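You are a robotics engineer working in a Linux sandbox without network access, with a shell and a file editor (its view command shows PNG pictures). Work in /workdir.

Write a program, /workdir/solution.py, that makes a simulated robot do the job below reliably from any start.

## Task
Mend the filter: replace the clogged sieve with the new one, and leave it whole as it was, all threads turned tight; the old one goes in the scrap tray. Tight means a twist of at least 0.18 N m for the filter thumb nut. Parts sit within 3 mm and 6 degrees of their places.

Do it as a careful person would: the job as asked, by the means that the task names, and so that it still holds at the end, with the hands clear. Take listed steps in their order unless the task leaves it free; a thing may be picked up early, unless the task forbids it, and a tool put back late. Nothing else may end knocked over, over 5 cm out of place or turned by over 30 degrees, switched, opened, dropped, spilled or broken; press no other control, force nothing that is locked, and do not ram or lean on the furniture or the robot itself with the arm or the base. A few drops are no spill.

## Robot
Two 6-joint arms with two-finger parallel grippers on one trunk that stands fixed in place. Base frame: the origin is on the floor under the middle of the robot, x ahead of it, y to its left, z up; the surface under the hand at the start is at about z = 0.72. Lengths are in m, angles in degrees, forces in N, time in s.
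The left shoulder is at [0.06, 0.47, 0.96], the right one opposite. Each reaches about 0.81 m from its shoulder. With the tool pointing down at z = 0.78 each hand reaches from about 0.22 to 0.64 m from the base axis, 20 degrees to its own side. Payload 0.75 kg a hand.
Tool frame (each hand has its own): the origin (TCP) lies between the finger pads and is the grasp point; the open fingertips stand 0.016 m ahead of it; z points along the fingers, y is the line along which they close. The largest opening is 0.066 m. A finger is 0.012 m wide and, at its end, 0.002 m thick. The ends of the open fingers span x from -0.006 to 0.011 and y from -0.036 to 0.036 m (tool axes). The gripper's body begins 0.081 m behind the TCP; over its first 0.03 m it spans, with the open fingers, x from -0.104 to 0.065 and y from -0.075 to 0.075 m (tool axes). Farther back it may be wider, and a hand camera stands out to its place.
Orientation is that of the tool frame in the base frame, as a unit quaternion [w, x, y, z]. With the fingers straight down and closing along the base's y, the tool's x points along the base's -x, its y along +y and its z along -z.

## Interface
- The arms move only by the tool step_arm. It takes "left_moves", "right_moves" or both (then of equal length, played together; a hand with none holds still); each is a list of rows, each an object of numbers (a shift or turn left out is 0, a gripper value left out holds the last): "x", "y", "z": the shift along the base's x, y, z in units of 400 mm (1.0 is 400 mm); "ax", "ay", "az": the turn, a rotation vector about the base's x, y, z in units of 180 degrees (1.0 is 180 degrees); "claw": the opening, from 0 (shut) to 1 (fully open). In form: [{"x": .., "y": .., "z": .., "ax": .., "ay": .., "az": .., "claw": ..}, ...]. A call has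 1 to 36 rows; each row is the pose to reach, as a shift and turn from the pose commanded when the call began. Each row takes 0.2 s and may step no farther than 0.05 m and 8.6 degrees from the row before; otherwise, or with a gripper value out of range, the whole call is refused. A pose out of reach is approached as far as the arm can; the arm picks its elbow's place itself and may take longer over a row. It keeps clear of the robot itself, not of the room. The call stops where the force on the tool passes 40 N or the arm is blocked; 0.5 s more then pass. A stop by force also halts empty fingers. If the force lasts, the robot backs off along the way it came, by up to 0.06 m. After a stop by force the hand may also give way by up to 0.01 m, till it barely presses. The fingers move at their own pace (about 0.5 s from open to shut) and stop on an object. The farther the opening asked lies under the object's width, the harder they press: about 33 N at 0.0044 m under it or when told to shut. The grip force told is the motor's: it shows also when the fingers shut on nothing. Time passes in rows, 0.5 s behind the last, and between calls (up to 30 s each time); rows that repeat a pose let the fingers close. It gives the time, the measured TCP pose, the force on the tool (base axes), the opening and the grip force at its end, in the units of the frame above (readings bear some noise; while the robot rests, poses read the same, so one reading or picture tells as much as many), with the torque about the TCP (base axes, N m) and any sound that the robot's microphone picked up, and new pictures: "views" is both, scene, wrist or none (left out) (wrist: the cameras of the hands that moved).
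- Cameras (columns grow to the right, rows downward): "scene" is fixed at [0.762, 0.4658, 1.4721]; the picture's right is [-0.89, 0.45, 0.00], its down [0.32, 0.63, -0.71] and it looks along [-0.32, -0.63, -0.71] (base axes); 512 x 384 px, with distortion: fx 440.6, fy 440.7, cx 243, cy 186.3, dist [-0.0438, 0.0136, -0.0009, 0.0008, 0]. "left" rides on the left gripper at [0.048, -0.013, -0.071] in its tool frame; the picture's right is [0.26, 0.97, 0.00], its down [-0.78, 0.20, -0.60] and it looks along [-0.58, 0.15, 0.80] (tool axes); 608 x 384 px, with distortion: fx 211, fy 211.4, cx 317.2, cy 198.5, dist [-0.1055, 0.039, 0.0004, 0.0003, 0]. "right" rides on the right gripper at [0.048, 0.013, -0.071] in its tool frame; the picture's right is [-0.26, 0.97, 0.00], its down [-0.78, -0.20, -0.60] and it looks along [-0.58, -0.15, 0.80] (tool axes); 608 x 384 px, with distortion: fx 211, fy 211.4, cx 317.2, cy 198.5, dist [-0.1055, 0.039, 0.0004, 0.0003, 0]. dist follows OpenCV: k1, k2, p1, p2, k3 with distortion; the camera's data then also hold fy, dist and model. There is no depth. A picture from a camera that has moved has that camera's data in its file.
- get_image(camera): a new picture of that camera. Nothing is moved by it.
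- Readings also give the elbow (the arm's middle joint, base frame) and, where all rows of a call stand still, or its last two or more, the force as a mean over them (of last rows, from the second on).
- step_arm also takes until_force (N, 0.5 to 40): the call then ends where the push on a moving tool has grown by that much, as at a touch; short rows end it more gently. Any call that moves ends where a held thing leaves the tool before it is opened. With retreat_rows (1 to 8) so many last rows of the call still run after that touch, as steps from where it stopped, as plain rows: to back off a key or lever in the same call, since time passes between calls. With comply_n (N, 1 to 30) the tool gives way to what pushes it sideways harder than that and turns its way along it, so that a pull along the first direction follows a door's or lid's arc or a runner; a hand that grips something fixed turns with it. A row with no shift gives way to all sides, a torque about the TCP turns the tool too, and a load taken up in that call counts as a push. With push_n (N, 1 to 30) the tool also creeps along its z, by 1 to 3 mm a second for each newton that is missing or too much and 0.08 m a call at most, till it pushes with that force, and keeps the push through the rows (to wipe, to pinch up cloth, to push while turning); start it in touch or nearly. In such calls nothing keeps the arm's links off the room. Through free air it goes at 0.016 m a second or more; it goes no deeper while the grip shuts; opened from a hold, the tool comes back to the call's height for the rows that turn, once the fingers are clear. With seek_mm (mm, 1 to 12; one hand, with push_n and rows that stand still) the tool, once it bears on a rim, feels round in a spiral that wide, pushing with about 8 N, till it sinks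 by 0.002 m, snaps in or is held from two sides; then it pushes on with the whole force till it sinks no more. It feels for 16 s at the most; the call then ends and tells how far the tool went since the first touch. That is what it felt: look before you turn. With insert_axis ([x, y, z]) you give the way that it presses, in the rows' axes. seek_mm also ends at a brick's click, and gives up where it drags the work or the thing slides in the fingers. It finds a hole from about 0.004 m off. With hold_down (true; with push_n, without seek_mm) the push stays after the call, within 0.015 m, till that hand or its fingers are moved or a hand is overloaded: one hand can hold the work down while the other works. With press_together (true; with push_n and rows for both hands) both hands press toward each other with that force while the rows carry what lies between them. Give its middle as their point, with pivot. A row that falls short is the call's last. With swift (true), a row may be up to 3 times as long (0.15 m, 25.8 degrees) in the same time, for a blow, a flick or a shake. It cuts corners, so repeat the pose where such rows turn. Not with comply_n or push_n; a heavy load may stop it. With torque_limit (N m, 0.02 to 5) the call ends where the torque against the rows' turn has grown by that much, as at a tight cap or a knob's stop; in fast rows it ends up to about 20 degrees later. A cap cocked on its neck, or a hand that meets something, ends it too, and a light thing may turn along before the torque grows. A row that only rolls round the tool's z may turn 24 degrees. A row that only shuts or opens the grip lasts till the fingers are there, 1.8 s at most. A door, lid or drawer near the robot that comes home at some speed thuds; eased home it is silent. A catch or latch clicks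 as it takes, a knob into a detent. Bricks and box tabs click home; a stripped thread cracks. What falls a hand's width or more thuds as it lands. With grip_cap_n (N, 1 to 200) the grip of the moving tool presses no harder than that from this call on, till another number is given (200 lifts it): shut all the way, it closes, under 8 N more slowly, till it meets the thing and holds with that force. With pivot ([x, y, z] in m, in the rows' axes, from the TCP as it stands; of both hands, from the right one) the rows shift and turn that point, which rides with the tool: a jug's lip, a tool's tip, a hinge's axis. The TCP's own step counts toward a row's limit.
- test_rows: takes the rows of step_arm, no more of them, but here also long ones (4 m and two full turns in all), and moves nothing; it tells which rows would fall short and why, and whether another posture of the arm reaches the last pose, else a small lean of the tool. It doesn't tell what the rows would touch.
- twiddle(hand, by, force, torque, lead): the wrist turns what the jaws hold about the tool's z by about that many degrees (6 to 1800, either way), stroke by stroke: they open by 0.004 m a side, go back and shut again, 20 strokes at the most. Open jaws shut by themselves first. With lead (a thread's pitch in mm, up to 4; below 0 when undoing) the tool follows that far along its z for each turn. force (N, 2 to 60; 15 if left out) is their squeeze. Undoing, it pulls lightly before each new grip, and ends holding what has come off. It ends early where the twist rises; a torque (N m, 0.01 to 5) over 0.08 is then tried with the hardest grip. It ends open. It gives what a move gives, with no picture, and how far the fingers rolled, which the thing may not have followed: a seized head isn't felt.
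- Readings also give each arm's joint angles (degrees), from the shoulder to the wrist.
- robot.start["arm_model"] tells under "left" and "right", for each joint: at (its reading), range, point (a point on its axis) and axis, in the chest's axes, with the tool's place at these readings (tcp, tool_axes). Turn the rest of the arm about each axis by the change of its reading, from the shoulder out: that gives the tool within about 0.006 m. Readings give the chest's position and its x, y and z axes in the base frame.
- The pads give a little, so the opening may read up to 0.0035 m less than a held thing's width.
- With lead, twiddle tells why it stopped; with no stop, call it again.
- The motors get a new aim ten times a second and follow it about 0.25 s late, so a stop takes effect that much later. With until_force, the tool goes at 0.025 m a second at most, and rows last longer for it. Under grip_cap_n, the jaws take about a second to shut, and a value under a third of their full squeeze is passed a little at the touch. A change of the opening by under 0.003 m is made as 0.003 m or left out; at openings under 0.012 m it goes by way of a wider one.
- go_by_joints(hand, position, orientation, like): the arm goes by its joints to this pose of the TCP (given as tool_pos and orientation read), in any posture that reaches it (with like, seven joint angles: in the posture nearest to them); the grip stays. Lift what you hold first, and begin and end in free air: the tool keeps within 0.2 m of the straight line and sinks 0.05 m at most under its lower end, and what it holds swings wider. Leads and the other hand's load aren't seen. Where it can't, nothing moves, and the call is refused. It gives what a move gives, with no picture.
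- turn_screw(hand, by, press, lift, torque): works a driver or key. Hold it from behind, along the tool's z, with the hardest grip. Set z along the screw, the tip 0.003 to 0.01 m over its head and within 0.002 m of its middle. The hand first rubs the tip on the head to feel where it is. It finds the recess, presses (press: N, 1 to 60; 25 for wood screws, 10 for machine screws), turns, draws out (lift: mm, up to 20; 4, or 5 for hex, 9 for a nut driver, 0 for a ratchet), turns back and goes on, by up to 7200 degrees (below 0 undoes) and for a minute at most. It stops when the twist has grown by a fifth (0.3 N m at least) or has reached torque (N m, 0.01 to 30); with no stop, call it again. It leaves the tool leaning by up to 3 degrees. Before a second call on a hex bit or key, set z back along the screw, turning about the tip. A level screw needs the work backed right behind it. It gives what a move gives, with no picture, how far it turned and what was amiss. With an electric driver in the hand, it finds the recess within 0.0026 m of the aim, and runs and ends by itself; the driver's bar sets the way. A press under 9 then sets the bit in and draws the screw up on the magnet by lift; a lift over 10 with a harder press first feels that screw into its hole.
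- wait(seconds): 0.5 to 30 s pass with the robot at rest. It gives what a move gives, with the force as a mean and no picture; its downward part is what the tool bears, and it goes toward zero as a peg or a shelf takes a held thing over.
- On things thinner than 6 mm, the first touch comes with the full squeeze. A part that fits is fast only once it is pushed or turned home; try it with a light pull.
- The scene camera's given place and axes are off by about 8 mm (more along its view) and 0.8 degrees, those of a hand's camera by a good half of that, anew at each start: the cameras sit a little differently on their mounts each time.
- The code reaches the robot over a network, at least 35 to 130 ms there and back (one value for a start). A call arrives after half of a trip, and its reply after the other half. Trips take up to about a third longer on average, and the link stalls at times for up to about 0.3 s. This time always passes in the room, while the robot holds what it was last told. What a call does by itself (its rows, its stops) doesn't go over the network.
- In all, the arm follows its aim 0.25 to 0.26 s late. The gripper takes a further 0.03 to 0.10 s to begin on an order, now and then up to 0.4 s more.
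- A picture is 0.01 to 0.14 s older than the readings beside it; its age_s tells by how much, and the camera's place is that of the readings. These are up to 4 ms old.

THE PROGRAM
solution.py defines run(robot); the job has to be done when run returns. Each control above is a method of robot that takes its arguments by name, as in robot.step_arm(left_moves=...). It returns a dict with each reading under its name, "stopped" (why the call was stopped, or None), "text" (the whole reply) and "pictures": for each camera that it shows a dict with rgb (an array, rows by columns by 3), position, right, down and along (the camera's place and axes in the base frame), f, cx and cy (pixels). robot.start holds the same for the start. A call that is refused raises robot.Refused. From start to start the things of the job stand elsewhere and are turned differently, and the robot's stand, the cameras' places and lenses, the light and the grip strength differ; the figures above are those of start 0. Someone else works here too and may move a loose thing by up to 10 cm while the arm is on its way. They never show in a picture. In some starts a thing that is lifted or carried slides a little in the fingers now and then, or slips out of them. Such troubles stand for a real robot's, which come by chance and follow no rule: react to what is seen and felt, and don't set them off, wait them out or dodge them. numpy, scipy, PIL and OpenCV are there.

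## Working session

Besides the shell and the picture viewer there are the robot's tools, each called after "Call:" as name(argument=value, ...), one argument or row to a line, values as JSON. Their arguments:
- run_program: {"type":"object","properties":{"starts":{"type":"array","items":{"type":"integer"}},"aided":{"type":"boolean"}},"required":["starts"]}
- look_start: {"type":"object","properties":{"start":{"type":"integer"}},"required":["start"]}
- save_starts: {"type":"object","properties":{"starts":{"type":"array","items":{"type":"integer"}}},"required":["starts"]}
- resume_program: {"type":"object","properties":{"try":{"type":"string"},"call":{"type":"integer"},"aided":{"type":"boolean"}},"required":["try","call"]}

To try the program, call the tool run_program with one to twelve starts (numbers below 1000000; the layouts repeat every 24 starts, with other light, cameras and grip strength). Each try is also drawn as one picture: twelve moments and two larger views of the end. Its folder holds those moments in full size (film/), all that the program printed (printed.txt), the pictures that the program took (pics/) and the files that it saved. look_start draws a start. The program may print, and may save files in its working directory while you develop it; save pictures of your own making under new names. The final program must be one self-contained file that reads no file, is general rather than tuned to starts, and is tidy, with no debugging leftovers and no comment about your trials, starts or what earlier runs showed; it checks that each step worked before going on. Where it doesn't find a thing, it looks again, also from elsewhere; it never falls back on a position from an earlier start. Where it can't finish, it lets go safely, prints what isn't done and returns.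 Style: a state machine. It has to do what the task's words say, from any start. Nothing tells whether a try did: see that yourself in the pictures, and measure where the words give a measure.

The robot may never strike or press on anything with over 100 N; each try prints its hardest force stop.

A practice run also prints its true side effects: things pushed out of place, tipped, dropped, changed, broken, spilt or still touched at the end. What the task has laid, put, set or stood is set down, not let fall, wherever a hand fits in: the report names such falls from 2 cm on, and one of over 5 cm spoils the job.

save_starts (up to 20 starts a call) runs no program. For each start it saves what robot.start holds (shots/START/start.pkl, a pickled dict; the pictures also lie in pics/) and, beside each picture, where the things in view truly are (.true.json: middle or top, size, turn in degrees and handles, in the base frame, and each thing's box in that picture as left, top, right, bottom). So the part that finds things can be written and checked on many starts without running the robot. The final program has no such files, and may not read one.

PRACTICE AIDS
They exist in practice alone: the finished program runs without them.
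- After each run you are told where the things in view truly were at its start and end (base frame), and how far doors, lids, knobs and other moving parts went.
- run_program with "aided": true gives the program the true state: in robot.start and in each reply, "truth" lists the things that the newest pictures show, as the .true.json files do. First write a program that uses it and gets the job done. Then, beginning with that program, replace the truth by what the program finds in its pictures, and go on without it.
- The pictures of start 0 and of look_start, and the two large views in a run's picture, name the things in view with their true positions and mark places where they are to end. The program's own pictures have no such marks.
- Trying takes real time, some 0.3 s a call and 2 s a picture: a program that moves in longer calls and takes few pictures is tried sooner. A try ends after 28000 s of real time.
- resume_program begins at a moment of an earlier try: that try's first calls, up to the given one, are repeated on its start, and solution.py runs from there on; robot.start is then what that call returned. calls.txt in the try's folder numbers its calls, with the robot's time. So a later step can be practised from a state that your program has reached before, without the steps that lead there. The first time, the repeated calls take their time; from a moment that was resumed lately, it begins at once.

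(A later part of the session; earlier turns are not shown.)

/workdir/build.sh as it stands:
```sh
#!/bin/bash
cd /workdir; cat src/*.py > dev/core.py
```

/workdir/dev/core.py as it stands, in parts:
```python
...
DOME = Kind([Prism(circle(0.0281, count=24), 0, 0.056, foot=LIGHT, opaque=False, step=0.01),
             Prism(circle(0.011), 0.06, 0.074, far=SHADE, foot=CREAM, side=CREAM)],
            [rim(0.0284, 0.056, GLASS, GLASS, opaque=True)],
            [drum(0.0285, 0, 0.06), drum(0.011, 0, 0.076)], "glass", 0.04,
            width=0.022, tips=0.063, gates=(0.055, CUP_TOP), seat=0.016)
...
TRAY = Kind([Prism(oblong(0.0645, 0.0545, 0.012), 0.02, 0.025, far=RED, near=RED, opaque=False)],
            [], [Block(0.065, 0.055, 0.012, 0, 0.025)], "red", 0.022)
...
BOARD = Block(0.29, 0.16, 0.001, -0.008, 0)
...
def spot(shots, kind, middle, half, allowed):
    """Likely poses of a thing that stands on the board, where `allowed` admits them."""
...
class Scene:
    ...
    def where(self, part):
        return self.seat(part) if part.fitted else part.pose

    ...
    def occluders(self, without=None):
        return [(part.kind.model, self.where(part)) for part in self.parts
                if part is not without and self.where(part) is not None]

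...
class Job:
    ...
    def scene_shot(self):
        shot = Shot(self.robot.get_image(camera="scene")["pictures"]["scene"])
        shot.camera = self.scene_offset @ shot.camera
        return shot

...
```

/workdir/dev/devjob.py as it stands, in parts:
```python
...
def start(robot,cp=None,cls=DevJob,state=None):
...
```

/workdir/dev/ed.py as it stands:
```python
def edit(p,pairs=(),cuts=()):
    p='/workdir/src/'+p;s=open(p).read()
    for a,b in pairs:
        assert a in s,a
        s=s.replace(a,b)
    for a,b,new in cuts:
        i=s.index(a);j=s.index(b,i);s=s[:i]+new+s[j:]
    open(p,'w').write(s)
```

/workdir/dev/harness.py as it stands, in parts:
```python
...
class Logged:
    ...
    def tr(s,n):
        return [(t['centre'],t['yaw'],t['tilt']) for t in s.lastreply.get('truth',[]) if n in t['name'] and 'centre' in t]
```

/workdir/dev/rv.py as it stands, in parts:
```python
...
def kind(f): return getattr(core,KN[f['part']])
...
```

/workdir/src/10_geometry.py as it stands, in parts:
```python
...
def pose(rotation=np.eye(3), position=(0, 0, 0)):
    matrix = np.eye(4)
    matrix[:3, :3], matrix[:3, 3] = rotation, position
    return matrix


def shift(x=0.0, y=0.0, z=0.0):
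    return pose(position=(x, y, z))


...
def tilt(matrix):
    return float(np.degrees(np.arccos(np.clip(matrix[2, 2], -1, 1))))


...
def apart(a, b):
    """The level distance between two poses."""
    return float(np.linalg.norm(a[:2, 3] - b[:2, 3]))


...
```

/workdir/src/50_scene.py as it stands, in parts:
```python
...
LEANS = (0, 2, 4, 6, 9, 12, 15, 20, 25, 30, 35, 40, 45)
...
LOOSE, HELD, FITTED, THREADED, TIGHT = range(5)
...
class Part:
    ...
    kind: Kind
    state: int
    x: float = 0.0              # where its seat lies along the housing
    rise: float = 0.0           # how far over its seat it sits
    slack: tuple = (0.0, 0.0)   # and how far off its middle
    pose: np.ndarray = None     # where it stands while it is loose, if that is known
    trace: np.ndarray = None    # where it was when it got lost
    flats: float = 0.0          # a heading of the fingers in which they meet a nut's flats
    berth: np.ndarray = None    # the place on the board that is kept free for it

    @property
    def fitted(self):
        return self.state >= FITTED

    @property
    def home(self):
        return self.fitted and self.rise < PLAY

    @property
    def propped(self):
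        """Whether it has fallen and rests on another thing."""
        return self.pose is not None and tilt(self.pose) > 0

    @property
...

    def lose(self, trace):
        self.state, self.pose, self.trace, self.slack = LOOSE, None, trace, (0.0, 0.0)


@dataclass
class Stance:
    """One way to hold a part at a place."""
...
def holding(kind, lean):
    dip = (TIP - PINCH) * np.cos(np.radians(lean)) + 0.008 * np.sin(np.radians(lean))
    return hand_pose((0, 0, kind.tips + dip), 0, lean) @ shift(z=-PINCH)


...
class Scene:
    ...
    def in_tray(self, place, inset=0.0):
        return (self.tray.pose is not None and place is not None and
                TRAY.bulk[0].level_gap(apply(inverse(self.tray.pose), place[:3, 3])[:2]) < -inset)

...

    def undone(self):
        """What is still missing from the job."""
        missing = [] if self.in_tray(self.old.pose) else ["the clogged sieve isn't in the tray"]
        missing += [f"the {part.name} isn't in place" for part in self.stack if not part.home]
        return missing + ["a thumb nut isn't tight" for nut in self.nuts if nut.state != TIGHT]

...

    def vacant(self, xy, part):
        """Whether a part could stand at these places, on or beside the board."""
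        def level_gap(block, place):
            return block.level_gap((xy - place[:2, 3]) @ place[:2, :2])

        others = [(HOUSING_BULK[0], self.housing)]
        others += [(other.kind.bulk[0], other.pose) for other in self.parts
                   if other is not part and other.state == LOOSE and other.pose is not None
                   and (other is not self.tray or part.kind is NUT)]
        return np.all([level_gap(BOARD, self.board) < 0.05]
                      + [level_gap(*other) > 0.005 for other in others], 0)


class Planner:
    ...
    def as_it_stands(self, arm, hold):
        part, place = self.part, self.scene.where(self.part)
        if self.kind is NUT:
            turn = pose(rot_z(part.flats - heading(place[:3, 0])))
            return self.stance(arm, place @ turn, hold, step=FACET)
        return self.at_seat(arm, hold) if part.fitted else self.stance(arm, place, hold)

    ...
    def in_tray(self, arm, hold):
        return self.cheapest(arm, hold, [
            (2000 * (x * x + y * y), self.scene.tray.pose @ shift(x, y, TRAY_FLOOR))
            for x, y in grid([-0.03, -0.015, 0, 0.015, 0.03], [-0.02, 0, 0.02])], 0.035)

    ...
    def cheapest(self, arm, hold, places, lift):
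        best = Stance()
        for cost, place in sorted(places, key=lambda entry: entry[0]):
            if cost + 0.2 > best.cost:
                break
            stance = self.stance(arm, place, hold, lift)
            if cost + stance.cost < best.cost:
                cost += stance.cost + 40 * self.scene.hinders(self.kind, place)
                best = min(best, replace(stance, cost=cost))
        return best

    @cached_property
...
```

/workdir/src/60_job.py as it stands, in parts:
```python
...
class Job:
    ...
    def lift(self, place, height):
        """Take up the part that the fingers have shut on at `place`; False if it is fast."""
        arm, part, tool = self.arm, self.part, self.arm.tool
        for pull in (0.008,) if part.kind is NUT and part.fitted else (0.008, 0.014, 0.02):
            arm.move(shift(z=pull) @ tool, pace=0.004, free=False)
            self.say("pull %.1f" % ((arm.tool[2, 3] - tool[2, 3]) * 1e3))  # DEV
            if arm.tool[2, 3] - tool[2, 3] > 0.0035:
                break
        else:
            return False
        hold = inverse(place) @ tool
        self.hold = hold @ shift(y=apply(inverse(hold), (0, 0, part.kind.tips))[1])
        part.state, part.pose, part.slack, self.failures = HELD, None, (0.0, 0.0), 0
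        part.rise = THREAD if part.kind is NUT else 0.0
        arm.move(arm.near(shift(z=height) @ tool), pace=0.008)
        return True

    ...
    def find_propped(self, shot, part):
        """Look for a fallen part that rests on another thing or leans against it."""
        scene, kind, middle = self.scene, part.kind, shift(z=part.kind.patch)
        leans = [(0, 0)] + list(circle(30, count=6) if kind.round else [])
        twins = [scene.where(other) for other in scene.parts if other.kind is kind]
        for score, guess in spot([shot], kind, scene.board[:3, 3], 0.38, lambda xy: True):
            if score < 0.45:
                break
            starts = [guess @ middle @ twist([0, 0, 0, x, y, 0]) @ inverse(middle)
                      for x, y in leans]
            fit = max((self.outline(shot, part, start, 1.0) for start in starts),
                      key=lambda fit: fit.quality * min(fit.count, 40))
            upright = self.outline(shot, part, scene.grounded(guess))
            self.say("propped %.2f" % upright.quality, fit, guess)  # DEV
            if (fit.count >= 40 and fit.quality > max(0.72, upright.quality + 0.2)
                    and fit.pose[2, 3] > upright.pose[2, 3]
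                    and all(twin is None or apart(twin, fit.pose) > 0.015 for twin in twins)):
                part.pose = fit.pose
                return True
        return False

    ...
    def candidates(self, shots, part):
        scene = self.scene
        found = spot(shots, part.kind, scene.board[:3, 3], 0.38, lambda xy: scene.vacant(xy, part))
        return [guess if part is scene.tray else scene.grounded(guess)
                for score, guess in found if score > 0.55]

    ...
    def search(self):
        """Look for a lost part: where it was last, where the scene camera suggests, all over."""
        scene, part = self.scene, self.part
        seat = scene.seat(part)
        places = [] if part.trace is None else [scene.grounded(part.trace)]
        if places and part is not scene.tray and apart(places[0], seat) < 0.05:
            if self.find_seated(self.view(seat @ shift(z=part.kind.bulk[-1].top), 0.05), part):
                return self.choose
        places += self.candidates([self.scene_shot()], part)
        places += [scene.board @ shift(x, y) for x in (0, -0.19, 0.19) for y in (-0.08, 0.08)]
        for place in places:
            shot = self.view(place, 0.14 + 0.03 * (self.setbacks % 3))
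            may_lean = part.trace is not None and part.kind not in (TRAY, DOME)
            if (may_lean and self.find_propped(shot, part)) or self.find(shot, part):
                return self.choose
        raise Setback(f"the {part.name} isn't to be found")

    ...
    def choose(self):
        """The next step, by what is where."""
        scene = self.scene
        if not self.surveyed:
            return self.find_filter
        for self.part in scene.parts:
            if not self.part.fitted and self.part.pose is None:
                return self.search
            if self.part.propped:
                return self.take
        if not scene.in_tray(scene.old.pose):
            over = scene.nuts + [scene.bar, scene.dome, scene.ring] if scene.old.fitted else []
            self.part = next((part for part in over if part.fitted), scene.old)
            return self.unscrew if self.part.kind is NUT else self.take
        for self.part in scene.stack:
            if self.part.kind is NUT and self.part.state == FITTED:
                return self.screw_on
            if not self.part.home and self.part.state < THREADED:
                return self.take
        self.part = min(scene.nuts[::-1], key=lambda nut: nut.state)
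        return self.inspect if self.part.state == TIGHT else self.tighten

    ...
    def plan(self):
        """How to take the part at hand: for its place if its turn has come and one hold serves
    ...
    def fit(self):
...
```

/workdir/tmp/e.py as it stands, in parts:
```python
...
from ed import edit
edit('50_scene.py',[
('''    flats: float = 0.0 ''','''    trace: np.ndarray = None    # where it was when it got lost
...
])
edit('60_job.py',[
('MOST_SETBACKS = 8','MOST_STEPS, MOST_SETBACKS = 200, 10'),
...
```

```bash
cd /workdir; python - <<'E'
import sys;sys.path.insert(0,'dev')
from ed import edit
edit('60_job.py',[
('''        twins = [scene.where(other) for other in scene.parts if other.kind is kind]
''',''),
('''                    and all(twin is None or apart(twin, fit.pose) > 0.015 for twin in twins)):
''','''                    and all(apart(other, fit.pose) > 0.015 for _, other in scene.occluders(part))):
'''),
])
E
./build.sh; for s in 0 3 7 9; do echo start$s; grep -E "^== .* search|^DROPPED" runs/050_start$s/log.txt | cut -c1-90; ls runs/050_start$s/cp | grep search | tr '\n' ' '; done; cat dev/rg.sh
```

```text
start0
== 171 t253 search thumb nut -0.06 [15s]
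DROPPED thumb nut [([0.465, -0.602, 0.727], 112.0, 180)] from [ 0.434 -0.188  0.849]
== 350 t480 search thumb nut +0.06 [17s]
DROPPED thumb nut [([0.436, -0.219, 0.735], 81.0, 180)] from [ 0.403 -0.27   0.849]
== 386 t523 search clamp bar +0.00 [21s]
DROPPED clamp bar [([0.422, -0.056, 0.734], -122.0, 0)] from [ 0.372 -0.014  0.85 ]
== 422 t562 search filter dome +0.00 [23s]
DROPPED filter dome [([0.186, 0.13, 0.074], 44.0, 90)] from [ 0.477 -0.041  0.854]
== 458 t614 search baffle ring +0.00 [24s]
DROPPED baffle ring [([0.322, -0.067, 0.736], -128.0, 180)] from [ 0.314 -0.087  0.821]
== 495 t653 search clogged sieve +0.00 [25s]
DROPPED clogged sieve [([0.417, -0.102, 0.765], -73.0, 41)] from [ 0.401 -0.158  0.848]
== 530 t697 search new sieve +0.00 [26s]
DROPPED new sieve [([0.632, 0.133, 0.755], -134.0, 0)] from [0.616 0.137 0.804]
0171_search.pkl 0350_search.pkl 0386_search.pkl 0422_search.pkl 0458_search.pkl 0495_search.pkl 0530_search.pkl start3
== 173 t265 search thumb nut +0.06 [12s]
DROPPED thumb nut [([0.575, 0.296, 0.735], 5.0, 180)] from [0.504 0.255 0.849]
== 355 t506 search thumb nut -0.06 [15s]
DROPPED thumb nut [([0.429, 0.046, 0.735], -29.0, 0)] from [0.444 0.053 0.852]
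== 395 t556 search clamp bar +0.00 [18s]
DROPPED clamp bar [([0.411, 0.133, 0.734], -96.0, 0)] from [0.377 0.128 0.852]
== 429 t596 search filter dome +0.00 [20s]
DROPPED filter dome [([0.206, 0.25, 0.748], 31.0, 90)] from [0.419 0.247 0.847]
== 458 t630 search baffle ring +0.00 [21s]
DROPPED baffle ring [([0.466, 0.183, 0.752], 150.0, 180)] from [0.487 0.216 0.847]
== 497 t675 search clogged sieve +0.00 [22s]
DROPPED clogged sieve [([0.458, 0.034, 0.76], -23.0, 35)] from [ 0.49  -0.002  0.851]
== 533 t719 search new sieve +0.00 [23s]
DROPPED new sieve [([0.41, 0.403, 0.755], -84.0, 0)] from [0.412 0.405 0.856]
0173_search.pkl 0355_search.pkl 0395_search.pkl 0429_search.pkl 0458_search.pkl 0497_search.pkl 0533_search.pkl start7
== 204 t277 search thumb nut +0.06 [12s]
DROPPED thumb nut [([0.483, 0.285, 0.735], -90.0, 0)] from [0.468 0.306 0.848]
== 360 t476 search thumb nut -0.06 [14s]
DROPPED thumb nut [([0.533, 0.015, 0.739], -28.0, 26)] from [0.5   0.065 0.849]
== 400 t525 search clamp bar +0.00 [18s]
DROPPED clamp bar [([0.423, 0.12, 0.734], -92.0, 0)] from [0.451 0.127 0.849]
== 435 t564 search filter dome +0.00 [19s]
DROPPED filter dome [([0.649, 0.206, 0.755], -116.0, 132)] from [0.556 0.321 0.853]
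== 482 t614 search baffle ring +0.00 [20s]
DROPPED baffle ring [([0.447, 0.123, 0.744], 4.0, 29)] from [0.492 0.17  0.82 ]
== 517 t650 search clogged sieve +0.00 [21s]
DROPPED clogged sieve [([0.536, 0.101, 0.8], -106.0, 0)] from [0.515 0.059 0.85 ]
== 554 t692 search new sieve +0.00 [23s]
DROPPED new sieve [([0.468, 0.392, 0.755], -89.0, 0)] from [0.461 0.402 0.811]
0204_search.pkl 0360_search.pkl 0400_search.pkl 0435_search.pkl 0482_search.pkl 0517_search.pkl 0554_search.pkl start9
== 179 t255 search thumb nut -0.06 [13s]
DROPPED thumb nut [([0.337, -0.008, 0.735], -95.0, 0)] from [ 0.371 -0.052  0.851]
== 343 t471 search thumb nut +0.06 [15s]
DROPPED thumb nut [([0.621, -0.043, 0.735], -37.0, 0)] from [ 0.463 -0.068  0.848]
== 388 t522 search clamp bar +0.00 [19s]
DROPPED clamp bar [([0.462, -0.09, 0.749], -139.0, 4)] from [ 0.478 -0.126  0.845]
== 429 t564 search filter dome +0.00 [20s]
DROPPED filter dome [([0.231, 0.044, 0.748], -130.0, 89)] from [ 0.364 -0.062  0.851]
== 469 t620 search baffle ring +0.00 [21s]
DROPPED baffle ring [([0.337, -0.047, 0.748], -31.0, 146)] from [ 0.333 -0.043  0.844]
== 507 t661 search clogged sieve +0.00 [23s]
DROPPED clogged sieve [([0.319, -0.159, 0.759], -131.0, 0)] from [ 0.316 -0.176  0.849]
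== 549 t708 search new sieve +0.00 [24s]
DROPPED new sieve [([0.642, 0.139, 0.755], -139.0, 0)] from [0.648 0.133 0.806]
0179_search.pkl 0343_search.pkl 0388_search.pkl 0429_search.pkl 0469_search.pkl 0507_search.pkl 0549_search.pkl #!/bin/bash
# rg.sh run from to [grep -v pattern] [width]
awk -v a=$2 -v b=$3 '{ if ($1=="==") n=$2; else if ($1 ~ /^[0-9]+$/) n=$1; if (n>=a && n<=b) print }' /workdir/runs/$1/log.txt | grep -v "${4:-track\|sink\|choose}" | sed 's/q0.00 n0//; s/[][,()]/ /g; s/thumb //; s/-0\.0 /0 /g; s/ 0\.0 / 0 /g' | tr -s ' ' | cut -c1-${5:-130}
```

```bash
cd /workdir; cat > dev/rec.py <<'E'
"""recovery of one fallen part, then stop"""
from devjob import *
class Rec(DevJob):
    def choose(s):
        t=s.__dict__.setdefault('target',s.part)
        if s.__dict__.get('was_put') or (t.fitted and s.__dict__.get('began')): s.scene_shot();print('RESULT',t.name,s.robot.tr(t.name));return None
        s.began=True
        return super().choose()
    def search(s):
        s.__dict__.setdefault('target',s.part);s.began=True
        return super().search()
    def put(s,stance):
        r=super().put(stance)
        if s.part is s.target and r==s.choose: s.was_put=True
        return r
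E
cat > solution.py <<'E'
import sys;sys.path.insert(0,'/workdir/dev')
from rec import *
CP={653:'050_start0/cp/0495',675:'050_start3/cp/0497',476:'050_start7/cp/0360',614:'050_start7/cp/0482',650:'050_start7/cp/0517',522:'050_start9/cp/0388'}
def run(robot):
    k=min(CP,key=lambda t:abs(t-robot.start['time_s']));start(robot,cls=Rec,cp=CP[k]+'_search.pkl')
E
tail -3 runs/050_start0/calls.txt; head -3 runs/050_start0/calls.txt; grep -n "^49[3-7]" runs/050_start0/calls.txt | cut -c1-100
```

```text
548 718.6 s step_arm
549 719.4 s go_by_joints
550 724.0 s step_arm
1 0.1 s get_image
2 2.5 s go_by_joints
3 6.3 s step_arm
493:493 652.1 s go_by_joints
494:494 652.2 s get_image
495:495 653.4 s step_arm
496:496 653.5 s get_image
497:497 654.3 s go_by_joints
```

Call:
resume_program(
  try="050_start0",
  call=495,
  aided=true,
)

```text
start 0: the program ran to its end; ended at 693 s after 38 calls; force stops 1, the hardest at 40 N; side effects: none; picture: runs/051_start0/film.png
truly, at the start (base frame, m): filter housing middle [0.492, -0.121, 0.78], turned -122.0 degrees; new sieve middle [0.633, 0.131, 0.755], turned -134.0 degrees; baffle ring middle [0.483, -0.115, 0.775], turned -122.0 degrees; filter dome middle [0.483, -0.115, 0.782], turned -122.0 degrees; clamp bar middle [0.483, -0.115, 0.81], turned -122.0 degrees; filter thumb nut middle [0.515, -0.064, 0.823], turned -122.0 degrees; filter thumb nut middle [0.451, -0.166, 0.823], turned -122.0 degrees; scrap tray top [0.33, -0.209, 0.732], turned -134.0 degrees; filter service board middle [0.465, -0.041, 0.724], turned -134.0 degrees; scrap tray middle [0.33, -0.209, 0.74], turned -134.0 degrees; sliding glass door middle [0.542, -0.712, 1.112], slid to 1.15 (shut 0.0, open 1.15)
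truly, at the end (base frame, m): filter housing middle [0.492, -0.12, 0.78], turned -122.0 degrees; new sieve middle [0.633, 0.131, 0.755], turned -134.0 degrees; baffle ring middle [0.322, -0.067, 0.736], turned -128.0 degrees; filter dome middle [0.186, 0.13, 0.074], turned 44.0 degrees; clamp bar middle [0.422, -0.056, 0.734], turned -122.0 degrees; filter thumb nut middle [0.436, -0.219, 0.735], turned 81.0 degrees; filter thumb nut middle [0.465, -0.602, 0.727], turned 112.0 degrees; clogged sieve middle [0.332, -0.211, 0.759], turned -153.0 degrees; scrap tray top [0.33, -0.209, 0.732], turned -134.0 degrees; sliding glass door middle [0.542, -0.712, 1.112], slid to 1.15 (shut 0.0, open 1.15); scrap tray middle [0.33, -0.209, 0.74], turned -134.0 degrees; caddy leaflet middle [0.243, -0.78, 0.853], turned -135.0 degrees
truly, parts that move: sliding glass door slides from 0 (shut) to 1150 (open) mm: 1150 at the start, 1150 to 1150 on the way, 1150 at the end
MOVED baffle ring
RESULT clogged sieve [([0.332, -0.211, 0.759], -153.0, 0)]
Not done: the new sieve isn't in place; the baffle ring isn't in place; the filter dome isn't in pla
== 529 t0 choose clogged sieve +0.00 [4s]
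```

```bash
cd /workdir; dev/rg.sh 051_start0 495 540 'choose' 150; grep -v "^==\|^  " runs/051_start0/log.txt
```

```text
== 495 t653 search clogged sieve +0.00 1s 
 499 r propped 0.86 q0.90 n68 -0.4 -3.8 1.4 | -2.1 -1.1 0 o65.9 F -7.9 -8.4 -1.4 Mz 0.09 0.417 -0.102 0.765 -73.0 41 
 499 r propped 0.21 q0.79 n108 5.0 -3.2 13.6 | -20.6 -34.2 5.5 o65.9 F -7.9 -8.4 -1.4 Mz 0.09 0.417 -0.102 0.765 -73.0 41 
== 499 t0 take clogged sieve +0.00 2s 
 502 r recognise clogged sieve q0.74 n76 1.2 -1.1 3.0 | -1.2 0.1 0.3 o30.0 F 1.2 2.2 3.7 Mz -0.19 0.417 -0.102 0.765 -73.0 41 
 504 r recognise clogged sieve q0.74 n84 0.5 -1.0 1.8 | -0.4 0.3 0.1 o30.0 F -4.8 -10.1 2.8 Mz -0.01 0.417 -0.102 0.765 -73.0 41 
 507 r recognise clogged sieve q0.69 n87 0.4 0.4 -0.4 | -0.1 -0.5 0.1 o30.0 F -2.8 -4.9 2.2 Mz 0.08 0.417 -0.102 0.765 -73.0 41 
 509 r pull 5.0 o10.4 F 4.4 7.2 -6.6 Mz 0.05 0.416 -0.103 0.77 -73.0 41 
 511 r hold q0.88 n54 0 0 -0.1 | 0 0.1 0 o10.4 F 4.8 8.8 -6.6 Mz 0.07 0.416 -0.103 0.782 -73.0 41 
== 511 t0 scrap clogged sieve +0.00 3s 
 515 r hold q0.73 n53 0.6 -0.1 -0.1 | 0 -0.3 0 o10.4 F 5.6 7.4 -1.8 Mz 0.18 0.333 -0.21 0.845 -153.0 1 
 515 r recognise scrap tray q0.96 n110 -0.8 1.0 0.5 | 0 0 2.6 o10.4 F 5.6 7.4 -1.8 Mz 0.18 0.333 -0.21 0.845 -153.0 1 
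 515 r recognise baffle ring q0.56 n58 5.1 -9.1 -0.1 | 0 0 -0.1 o10.4 F 5.6 7.4 -1.8 Mz 0.18 0.333 -0.21 0.845 -153.0 1 
MOVED baffle ring
== 515 t0 scrap clogged sieve +0.00 3s 
 518 r hold q0.74 n53 0.1 0 -0.1 | 0 -0.2 0 o10.4 F -7.1 -5.4 -0.4 Mz -0.09 0.333 -0.209 0.845 -153.0 1 
 518 r recognise scrap tray q0.96 n111 -0.9 1.2 0.7 | 0 -0.1 2.5 o10.4 F -7.1 -5.4 -0.4 Mz -0.09 0.333 -0.209 0.845 -153.0 1 
 518 r recognise baffle ring q0.65 n57 -0.4 -0.3 -0.2 | 0 0 0 o10.4 F -7.1 -5.4 -0.4 Mz -0.09 0.333 -0.209 0.845 -153.0 1 
 520 r hold q0.70 n53 0.2 -0.1 -0.1 | 0 -0.4 0 o10.4 F 0 1.0 2.4 Mz -0.01 0.333 -0.212 0.792 -153.0 1 
 520 r recognise scrap tray q0.96 n86 -0.5 1.9 0.4 | 0 -0.1 2.6 o10.4 F 0 1.0 2.4 Mz -0.01 0.333 -0.212 0.792 -153.0 1 
 520 r recognise baffle ring q0.55 n29 2.4 1.1 -0.2 | 0 0.0 0 o10.4 F 0 1.0 2.4 Mz -0.01 0.333 -0.212 0.792 -153.0 1 
 sink z57.8 -1.7 0.1 -1. -1.4 -1.5 2.3 
 sink z55.7 -2.1 -0. -1.3 -1.7 -2.8 2.7 
 sink z54.2 -1.4 0.1 -1. 0 -2.3 3.2 
 sink z52.7 -1.7 -0.1 -0.7 -2.5 -3.2 5.1 
 sink z52.5 -1.1 -0.3 0.9 -2.4 -5.1 8.7 
 526 r rests 0 o10.4 F -2.4 -5.1 8.7 Mz 0.05 0.332 -0.211 0.759 -153.0 0 
 529 r recognise scrap tray q0.97 n98 -0.6 1.6 0.5 | -0.1 -0.3 2.6 o30.4 F -0.4 -1.3 -6.5 Mz -0.05 0.332 -0.211 0.759 -153.0 0 
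 529 r recognise clogged sieve q0.71 n115 0.4 -0.5 0.1 | 0 0 0.4 o30.4 F -0.4 -1.3 -6.5 Mz -0.05 0.332 -0.211 0.759 -153.0 0 
RESULT clogged sieve 0.332 -0.211 0.759 -153.0 0 
Not done: the new sieve isn't in place; the baffle ring isn't in place; the filter dome isn't in place; the clamp bar isn't in place; the nut isn't in
MOVED baffle ring
RESULT clogged sieve [([0.332, -0.211, 0.759], -153.0, 0)]
Not done: the new sieve isn't in place; the baffle ring isn't in place; the filter dome isn't in place; the clamp bar isn't in place; the thumb nut isn't in place; the thumb nut isn't in place; a thumb nut isn't tight; a thumb nut isn't tight
```

```bash
cd /workdir; grep -n -B3 -A3 "STOPPED" runs/050_start0/log.txt | cut -c1-170 | head -30
```

```text
121-== 171 t253 choose thumb nut -0.06 [15s]
122-== 171 t253 search thumb nut -0.06 [15s]
123-DROPPED thumb nut [([0.465, -0.602, 0.727], 112.0, 180)] from [ 0.434 -0.188  0.849]
124:STOPPED 176 stopped in row 6 (right hand): the force on the tool passed its limit at 40 N (the readings are from after the stop); the commanded pose is now the measur
125-Setback: stopped in row 6 (right hand): the force on the tool passed its limit at 40 N (the readings are from after the stop); the commanded pose is now the measured 
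126-== 176 t266 recover thumb nut -0.06 [15s]
127-RECOVER thumb nut 0.0659 [ 0.4645 -0.5656  1.0235]
```

Call:
resume_program(
  try="050_start7",
  call=360,
  aided=true,
)

```text
start 7: the program ran to its end; ended at 1178 s after 587 calls; force stops 0; side effects: none; picture: runs/052_start7/film.png
truly, at the start (base frame, m): filter housing middle [0.551, 0.116, 0.78], turned -103.0 degrees; new sieve middle [0.467, 0.393, 0.755], turned -90.0 degrees; baffle ring middle [0.54, 0.119, 0.775], turned -103.0 degrees; filter dome middle [0.54, 0.119, 0.782], turned -103.0 degrees; clamp bar middle [0.54, 0.119, 0.81], turned -103.0 degrees; filter thumb nut middle [0.554, 0.177, 0.823], turned -103.0 degrees; filter thumb nut middle [0.527, 0.06, 0.823], turned -103.0 degrees; scrap tray top [0.488, -0.062, 0.732], turned -90.0 degrees; scrap tray middle [0.488, -0.062, 0.74], turned -90.0 degrees; filter service board middle [0.468, 0.153, 0.724], turned -90.0 degrees; filter leaflet middle [0.76, 0.115, 0.853], turned -90.0 degrees
truly, at the end (base frame, m): filter housing middle [0.544, 0.117, 0.78], turned -105.0 degrees; baffle ring middle [0.533, 0.12, 0.775], turned -106.0 degrees; filter dome middle [0.533, 0.12, 0.782], turned -107.0 degrees; clamp bar middle [0.533, 0.12, 0.81], turned -105.0 degrees; filter thumb nut middle [0.549, 0.178, 0.824], turned -30.0 degrees; filter thumb nut middle [0.531, 0.014, 0.735], turned -22.0 degrees; clogged sieve middle [0.484, -0.063, 0.759], turned -136.0 degrees; scrap tray top [0.488, -0.064, 0.732], turned -90.0 degrees
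Setback: no hand can take the thumb nut
Setback: no hand can take the thumb nut
Not done: the thumb nut isn't in place; a thumb nut isn't tight; a thumb nut isn't tight
== 943 t0 make_room thumb nut -0.06 [28s]
```

Call:
resume_program(
  try="050_start7",
  call=482,
  aided=true,
)

```text
start 7: the program ran to its end; ended at 652 s after 38 calls; force stops 0; side effects: none; picture: runs/053_start7/film.png
truly, at the start (base frame, m): filter housing middle [0.551, 0.116, 0.78], turned -103.0 degrees; new sieve middle [0.467, 0.393, 0.755], turned -90.0 degrees; baffle ring middle [0.54, 0.119, 0.775], turned -103.0 degrees; filter dome middle [0.54, 0.119, 0.782], turned -103.0 degrees; clamp bar middle [0.54, 0.119, 0.81], turned -103.0 degrees; filter thumb nut middle [0.554, 0.177, 0.823], turned -103.0 degrees; filter thumb nut middle [0.527, 0.06, 0.823], turned -103.0 degrees; scrap tray top [0.488, -0.062, 0.732], turned -90.0 degrees; scrap tray middle [0.488, -0.062, 0.74], turned -90.0 degrees; filter service board middle [0.468, 0.153, 0.724], turned -90.0 degrees; filter leaflet middle [0.76, 0.115, 0.853], turned -90.0 degrees
truly, at the end (base frame, m): filter housing middle [0.545, 0.117, 0.78], turned -105.0 degrees; new sieve middle [0.467, 0.393, 0.755], turned -90.0 degrees; baffle ring middle [0.362, -0.016, 0.736], turned -52.0 degrees; filter dome middle [0.649, 0.206, 0.755], turned -116.0 degrees; clamp bar middle [0.423, 0.12, 0.734], turned -92.0 degrees; filter thumb nut middle [0.483, 0.285, 0.735], turned -90.0 degrees; filter thumb nut middle [0.531, 0.015, 0.738], turned -28.0 degrees; clogged sieve middle [0.534, 0.119, 0.771], turned -104.0 degrees; scrap tray top [0.488, -0.063, 0.732], turned -90.0 degrees
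RESULT baffle ring [([0.362, -0.016, 0.736], -52.0, 0)]
Not done: the clogged sieve isn't in the tray; the new sieve isn't in place; the baffle ring isn't i
== 516 t0 choose baffle ring +0.00 [3s]
```

Call:
resume_program(
  try="050_start9",
  call=388,
  aided=true,
)

```text
start 9: the program ran to its end; ended at 581 s after 65 calls; force stops 0; side effects: none; picture: runs/054_start9/film.png
truly, at the start (base frame, m): filter housing middle [0.439, -0.045, 0.78], turned -139.0 degrees; new sieve middle [0.648, 0.139, 0.755], turned -139.0 degrees; baffle ring middle [0.432, -0.037, 0.775], turned -139.0 degrees; filter dome middle [0.432, -0.037, 0.782], turned -139.0 degrees; clamp bar middle [0.432, -0.037, 0.81], turned -139.0 degrees; filter thumb nut middle [0.477, 0.002, 0.823], turned -139.0 degrees; filter thumb nut middle [0.387, -0.076, 0.823], turned -139.0 degrees; scrap tray top [0.316, -0.172, 0.732], turned -139.0 degrees; filter service board middle [0.466, -0.017, 0.724], turned -139.0 degrees; scrap tray middle [0.316, -0.172, 0.74], turned -139.0 degrees; filter leaflet middle [0.725, -0.193, 0.853], turned -135.0 degrees
truly, at the end (base frame, m): filter housing middle [0.439, -0.046, 0.78], turned -139.0 degrees; new sieve middle [0.648, 0.139, 0.755], turned -139.0 degrees; baffle ring middle [0.432, -0.038, 0.775], turned -139.0 degrees; filter dome middle [0.432, -0.038, 0.782], turned -139.0 degrees; clamp bar middle [0.462, -0.09, 0.749], turned -139.0 degrees; filter thumb nut middle [0.621, -0.043, 0.735], turned -37.0 degrees; filter thumb nut middle [0.337, -0.008, 0.735], turned -95.0 degrees; clogged sieve middle [0.432, -0.038, 0.771], turned -139.0 degrees; scrap tray top [0.316, -0.173, 0.732], turned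 -139.0 degrees; sliding glass door middle [0.542, -0.712, 1.112], slid to 1.15 (shut 0.0, open 1.15); caddy leaflet middle [0.243, -0.78, 0.853], turned -135.0 degrees; scrap tray middle [0.316, -0.173, 0.74], turned -139.0 degrees
truly, parts that move: sliding glass door slides from 0 (shut) to 1150 (open) mm: 1150 at the start, 1150 to 1150 on the way, 1150 at the end
Setback: no hand can take the clamp bar
Setback: no hand can take the clamp bar
Not done: the clogged sieve isn't in the tray; the new sieve isn't in place; the clamp bar isn't in 
== 449 t0 make_room clamp bar +0.00 [13s]
```

```bash
cd /workdir; dev/rg.sh 052_start7 360 385 'choose\|sink' 150 | head -40; dev/rg.sh 052_start7 900 960 'choose\|sink' 150 | tail -12; echo; dev/rg.sh 054_start9 388 400 'choose\|sink' 150 | head; ls runs/052_start7/cp | tail -25 | tr '\n' ' '
```

```text
== 360 t476 search nut -0.06 1s 
 363 l track q0.70 n162 1.2 1.6 0.9 | 0 -0.2 0.5 o66.0 F -6.0 3.9 -0.6 Mz 0.1 0.533 0.015 0.739 -28.0 26 
 363 l examine nut q0.17 n66 -6.4 6.6 -3.5 | 0.1 0.1 0 o66.0 F -6.0 3.9 -0.6 Mz 0.1 0.533 0.015 0.739 -28.0 26 
 367 l propped 0.64 q0.91 n66 -1.2 -6.5 -1.1 | -24.2 14.7 -0.2 o66.0 F 15.8 -15.6 -0.1 Mz 0.13 0.533 0.015 0.739 -28.0 26 
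 367 l propped 0.14 q0.19 n61 -3.4 -1.6 5.3 | -23.6 19.2 -1.3 o66.0 F 15.8 -15.6 -0.1 Mz 0.13 0.533 0.015 0.739 -28.0 26 
 367 l propped 0.15 q0.16 n57 -0.1 1.6 2.6 | 0.4 2.8 0 o66.0 F 15.8 -15.6 -0.1 Mz 0.13 0.533 0.015 0.739 -28.0 26 
 367 l recognise nut q0.64 n66 0.4 -1.6 -0.1 | 0 0 -0.1 o66.0 F 15.8 -15.6 -0.1 Mz 0.13 0.533 0.015 0.739 -28.0 26 
== 367 t0 take clamp bar +0.00 3s 
 370 l track q0.79 n208 0.5 2.1 0.8 | 0 0 -0.4 o50.0 F -15.3 8.8 -0.4 Mz 0.07 0.534 0.12 0.81 -105.0 0 
 370 l examine clamp bar q0.92 n101 -0.6 0 0.4 | 0 0.1 0 o50.0 F -15.3 8.8 -0.4 Mz 0.07 0.534 0.12 0.81 -105.0 0 
 372 l track q0.81 n195 -0.9 -0.5 0.2 | 0 0 0.2 o50.0 F 2.0 -1.6 3.6 Mz 0.05 0.534 0.12 0.81 -105.0 0 
 372 l examine clamp bar q0.91 n106 0.3 0 0.2 | 0 0.1 0 o50.0 F 2.0 -1.6 3.6 Mz 0.05 0.534 0.12 0.81 -105.0 0 
 384 l track q0.85 n181 -0.1 -0.4 0.2 | -0.1 0.1 0.1 o50.0 F 10.4 -6.9 0.8 Mz 0.01 0.534 0.12 0.81 -105.0 0 
 384 l examine clamp bar q0.92 n105 0.2 0 0.2 | 0 0.2 0 o50.0 F 10.4 -6.9 0.8 Mz 0.01 0.534 0.12 0.81 -105.0 0 
== 936 t0 recover nut -0.06 27s 
RECOVER nut 0.066 0.5078 0.0441 0.8613 
== 939 t1168 search nut -0.06 27s 
 943 l propped 0.76 q0.87 n66 6.3 -8.4 -12.7 | -15.9 -8.7 -0.1 o66.0 F 17.5 -16.4 0.3 Mz -0.11 0.531 0.014 0.735 -22.0 0 
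 943 l propped 0.27 q0.28 n66 -3.4 -1.5 5.3 | -34.7 19.4 0.1 o66.0 F 17.5 -16.4 0.3 Mz -0.11 0.531 0.014 0.735 -22.0 0 
 943 l propped 0.17 q0.23 n42 -25.7 48.6 70.9 | 24.8 -23.1 -2.0 o66.0 F 17.5 -16.4 0.3 Mz -0.11 0.531 0.014 0.735 -22.0 0 
 943 l recognise nut q0.76 n66 -0.2 -1.1 -0.3 | 0 0 0.1 o66.0 F 17.5 -16.4 0.3 Mz -0.11 0.531 0.014 0.735 -22.0 0 
== 943 t0 take nut -0.06 28s 
== 943 t0 make_room nut -0.06 28s 
Setback: no hand can take the nut
RECOVER nut 0.066 0.5018 0.05 0.8927 
Not done: the nut isn't in place; a thumb nut isn't tight; a thumb nut isn't tight

== 388 t522 search clamp bar +0.00 1s 
 392 r propped 0.64 q0.88 n142 -6.1 -2.4 16.3 | 0 0.9 1.3 o65.8 F 0.9 1.7 -6.1 Mz 0.1 0.462 -0.09 0.749 -139.0 4 
== 392 t0 take clamp bar +0.00 2s 
== 392 t0 make_room clamp bar +0.00 2s 
Setback: no hand can take the clamp bar
== 392 t0 recover clamp bar +0.00 2s 
RECOVER clamp bar 0.0658 0.4795 -0.1263 0.8965 
== 394 t528 search clamp bar +0.00 2s 
 398 r propped 0.50 q0.90 n142 1.3 0 17.1 | 0 1.8 1.1 o65.8 F -12.5 -11.9 -2.5 Mz 0.1 0.462 -0.09 0.749 -139.0 4 
== 398 t0 take clamp bar +0.00 3s 
0905_recover.pkl 0905_take.pkl 0907_search.pkl 0911_make_room.pkl 0911_recover.pkl 0911_take.pkl 0913_search.pkl 0917_make_room.pkl 0917_recover.pkl 0917_take.pkl 0920_search.pkl 0924_make_room.pkl 0924_recover.pkl 0924_take.pkl 0926_search.pkl 0930_make_room.pkl 0930_recover.pkl 0930_take.pkl 0932_search.pkl 0936_make_room.pkl 0936_recover.pkl 0936_take.pkl 0939_search.pkl 0943_make_room.pkl 0943_take.pkl 
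```

View /workdir/runs/052_start7/film.png

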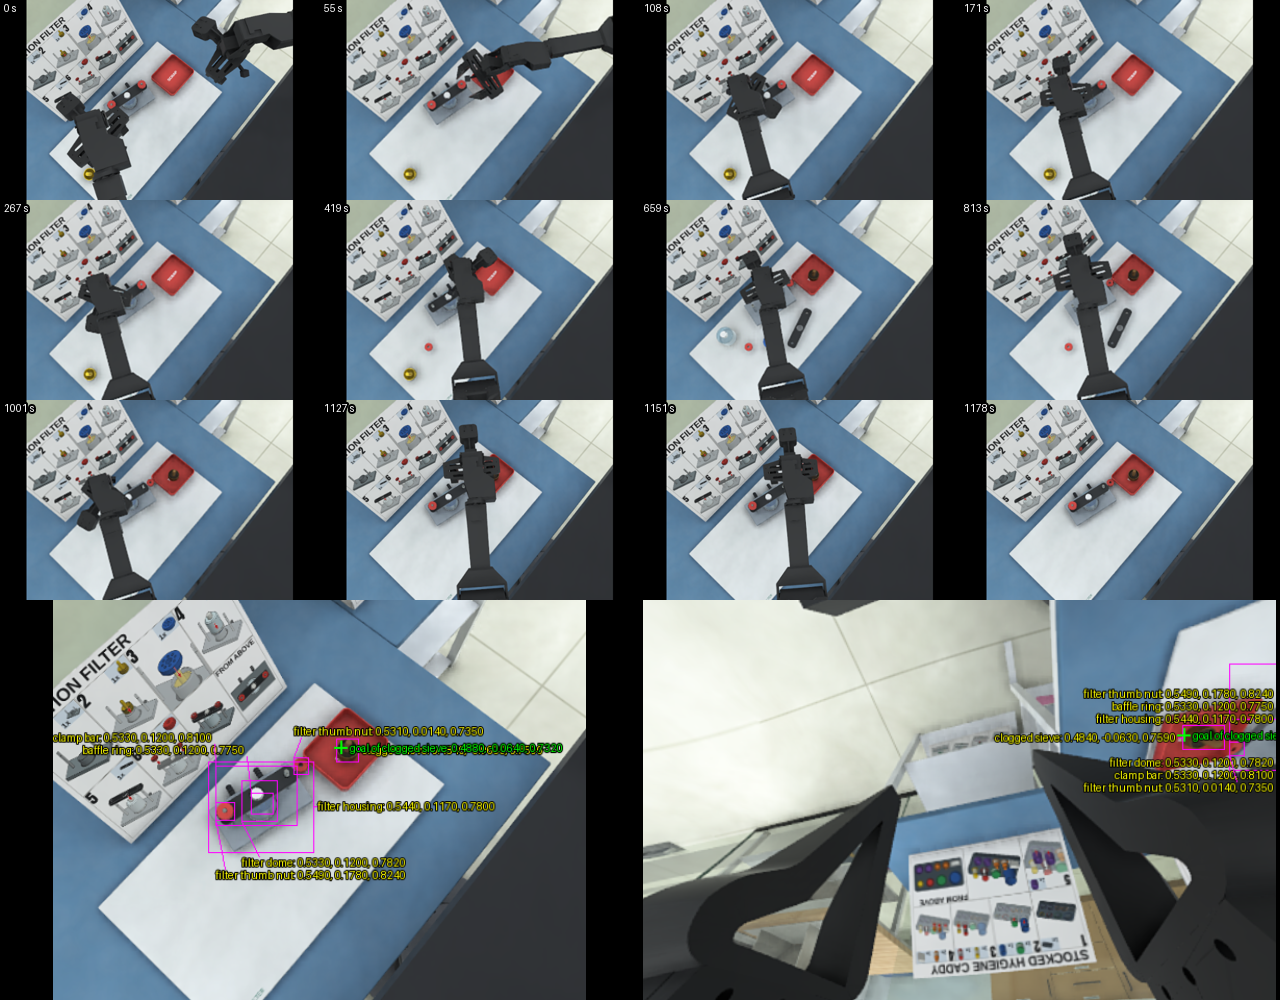

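```bash
cd /workdir; python - <<'E'
import sys;sys.path.insert(0,'dev')
from ed import edit
edit('50_scene.py',[
('''    @property
    def propped(self):
        """Whether it has fallen and rests on another thing."""
        return self.pose is not None and tilt(self.pose) > 0

''',''),
('''    berth: np.ndarray = None    # the place on the board that is kept free for it
''','''    berth: np.ndarray = None    # the place on the board that is kept free for it
    fallen: bool = False        # it has left the fingers and lies where it came to rest
'''),
('''    def lose(self, trace):
        self.state, self.pose, self.trace, self.slack = LOOSE, None, trace, (0.0, 0.0)
''','''    def lose(self, trace):
        self.fallen |= self.state == HELD
        self.state, self.pose, self.trace, self.slack = LOOSE, None, trace, (0.0, 0.0)
'''),
('''    def undone(self):
''','''    def astray(self, part):
        """Whether a part that fell has to be picked up."""
        scrapped = part is self.old and self.in_tray(part.pose) and tilt(part.pose) == 0
        return part.fallen and not part.fitted and not scrapped

    def undone(self):
'''),
('''        return self.stance(arm, place, hold)
''','''        return self.stance(arm, place, hold)
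''') if 0 else ('''        best = Stance()
        for lean, arm, flip in itertools.product(LEANS, self.arms, self.flips):
            if lean / 6 < best.cost:
                hold = flip @ holding(self.kind, lean)
                stance = self.as_it_stands(arm, hold)
                if lean / 6 + stance.cost < best.cost:
                    cost = lean / 6 + stance.cost + put(arm, hold).cost
                    best = min(best, replace(stance, cost=cost))
''','''        best = Stance()
        asides = (0, -0.045, 0.045) if self.part.fallen and not self.kind.round else (0,)
        for aside, lean, arm, flip in itertools.product(asides, LEANS, self.arms, self.flips):
            cost = lean / 6 + 100 * abs(aside)
            if cost < best.cost:
                hold = shift(aside) @ flip @ holding(self.kind, lean)
                stance = self.as_it_stands(arm, hold)
                if cost + stance.cost < best.cost:
                    best = min(best, replace(stance, cost=cost + stance.cost + put(arm, hold).cost))
'''),
('''        return np.all([level_gap(BOARD, self.board) < 0.05]
                      + [level_gap(*other) > 0.005 for other in others], 0)
''','''        return np.all([level_gap(BOARD, self.board) < 0.05]
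                      + [level_gap(*other) > 0.005 for other in others if not on_top], 0)
'''),
('''    def vacant(self, xy, part):
        """Whether a part could stand at these places, on or beside the board."""''','''    def vacant(self, xy, part, on_top=False):
        """Whether a part could lie at these places, on or beside the board."""'''),
])
edit('60_job.py',[
('''            if self.part.propped:
                return self.take
''','''            if scene.astray(self.part) and self.plan():
                return self.take
'''),
('''        for score, guess in spot([shot], kind, scene.board[:3, 3], 0.38, lambda xy: True):
''','''        allowed = partial(scene.vacant, part=part, on_top=True)
        for score, guess in spot([shot], kind, scene.board[:3, 3], 0.38, allowed):
'''),
('''        found = spot(shots, part.kind, scene.board[:3, 3], 0.38, lambda xy: scene.vacant(xy, part))
''','''        found = spot(shots, part.kind, scene.board[:3, 3], 0.38, partial(scene.vacant, part=part))
'''),
('''fit.pose[2, 3] > upright.pose[2, 3]
''','''fit.pose[2, 3] > upright.pose[2, 3] - 0.004
'''),
('''            may_lean = part.trace is not None and part.kind not in (TRAY, DOME)
''','''            may_lean = part.fallen and part is not scene.dome
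'''),
('''        part.state, part.pose, part.slack, self.failures = HELD, None, (0.0, 0.0), 0
''','''        part.state, part.pose, part.slack, part.fallen = HELD, None, (0.0, 0.0), False
        self.failures = 0
'''),
])
E
./build.sh
cat > solution.py <<'E'
import sys;sys.path.insert(0,'/workdir/dev')
from rec import *
CP={653:'050_start0/cp/0495',675:'050_start3/cp/0497',476:'050_start7/cp/0360',614:'050_start7/cp/0482',650:'050_start7/cp/0517',522:'050_start9/cp/0388'}
class R(Rec):
    def search(s):
        if 'target' not in s.__dict__: s.part.fallen=True
        return super().search()
def run(robot):
    k=min(CP,key=lambda t:abs(t-robot.start['time_s']));start(robot,cls=R,cp=CP[k]+'_search.pkl')
E
sed -i "s/        s.began=True\n        return super().choose()//" dev/rec.py
```

```text
(no output)
```

Call:
resume_program(
  try="050_start7",
  call=360,
  aided=true,
)

```text
start 7: the program ran to its end; ended at 1168 s after 584 calls; force stops 0; side effects: none; picture: runs/055_start7/film.png
truly, at the start (base frame, m): filter housing middle [0.551, 0.116, 0.78], turned -103.0 degrees; new sieve middle [0.467, 0.393, 0.755], turned -90.0 degrees; baffle ring middle [0.54, 0.119, 0.775], turned -103.0 degrees; filter dome middle [0.54, 0.119, 0.782], turned -103.0 degrees; clamp bar middle [0.54, 0.119, 0.81], turned -103.0 degrees; filter thumb nut middle [0.554, 0.177, 0.823], turned -103.0 degrees; filter thumb nut middle [0.527, 0.06, 0.823], turned -103.0 degrees; scrap tray top [0.488, -0.062, 0.732], turned -90.0 degrees; scrap tray middle [0.488, -0.062, 0.74], turned -90.0 degrees; filter service board middle [0.468, 0.153, 0.724], turned -90.0 degrees; filter leaflet middle [0.76, 0.115, 0.853], turned -90.0 degrees
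truly, at the end (base frame, m): filter housing middle [0.541, 0.12, 0.78], turned -102.0 degrees; baffle ring middle [0.53, 0.122, 0.775], turned -103.0 degrees; filter dome middle [0.53, 0.122, 0.782], turned -104.0 degrees; clamp bar middle [0.53, 0.123, 0.81], turned -101.0 degrees; filter thumb nut middle [0.543, 0.181, 0.824], turned -31.0 degrees; filter thumb nut middle [0.531, 0.014, 0.735], turned -23.0 degrees; clogged sieve middle [0.484, -0.061, 0.759], turned -133.0 degrees; scrap tray top [0.488, -0.064, 0.732], turned -90.0 degrees
Setback: no hand can take the thumb nut
Setback: no hand can take the thumb nut
Not done: the thumb nut isn't in place; a thumb nut isn't tight; a thumb nut isn't tight
== 940 t0 make_room thumb nut -0.06 [30s]
```

Call:
resume_program(
  try="050_start9",
  call=388,
  aided=true,
)

```text
start 9: the program ran to its end; ended at 637 s after 106 calls; force stops 0; side effects: none; picture: runs/056_start9/film.png
truly, at the start (base frame, m): filter housing middle [0.439, -0.045, 0.78], turned -139.0 degrees; new sieve middle [0.648, 0.139, 0.755], turned -139.0 degrees; baffle ring middle [0.432, -0.037, 0.775], turned -139.0 degrees; filter dome middle [0.432, -0.037, 0.782], turned -139.0 degrees; clamp bar middle [0.432, -0.037, 0.81], turned -139.0 degrees; filter thumb nut middle [0.477, 0.002, 0.823], turned -139.0 degrees; filter thumb nut middle [0.387, -0.076, 0.823], turned -139.0 degrees; scrap tray top [0.316, -0.172, 0.732], turned -139.0 degrees; filter service board middle [0.466, -0.017, 0.724], turned -139.0 degrees; scrap tray middle [0.316, -0.172, 0.74], turned -139.0 degrees; filter leaflet middle [0.725, -0.193, 0.853], turned -135.0 degrees
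truly, at the end (base frame, m): filter housing middle [0.439, -0.046, 0.78], turned -139.0 degrees; new sieve middle [0.648, 0.139, 0.755], turned -139.0 degrees; baffle ring middle [0.286, -0.036, 0.736], turned 40.0 degrees; filter dome middle [0.239, -0.096, 0.766], turned -127.0 degrees; clamp bar middle [0.498, -0.148, 0.734], turned -139.0 degrees; filter thumb nut middle [0.621, -0.043, 0.735], turned -37.0 degrees; filter thumb nut middle [0.337, -0.008, 0.735], turned -95.0 degrees; clogged sieve middle [0.432, -0.038, 0.771], turned -139.0 degrees; scrap tray top [0.316, -0.173, 0.732], turned -139.0 degrees; sliding glass door middle [0.542, -0.712, 1.112], slid to 1.15 (shut 0.0, open 1.15); caddy leaflet middle [0.243, -0.78, 0.853], turned -135.0 degrees; scrap tray middle [0.316, -0.173, 0.74], turned -139.0 degrees
truly, parts that move: sliding glass door slides from 0 (shut) to 1150 (open) mm: 1150 at the start, 1150 to 1150 on the way, 1150 at the end
RESULT clamp bar [([0.498, -0.148, 0.734], -139.0, 0)]
Not done: the clogged sieve isn't in the tray; the new sieve isn't in place; the baffle ring isn't i
== 490 t0 choose clamp bar +0.00 [9s]
```

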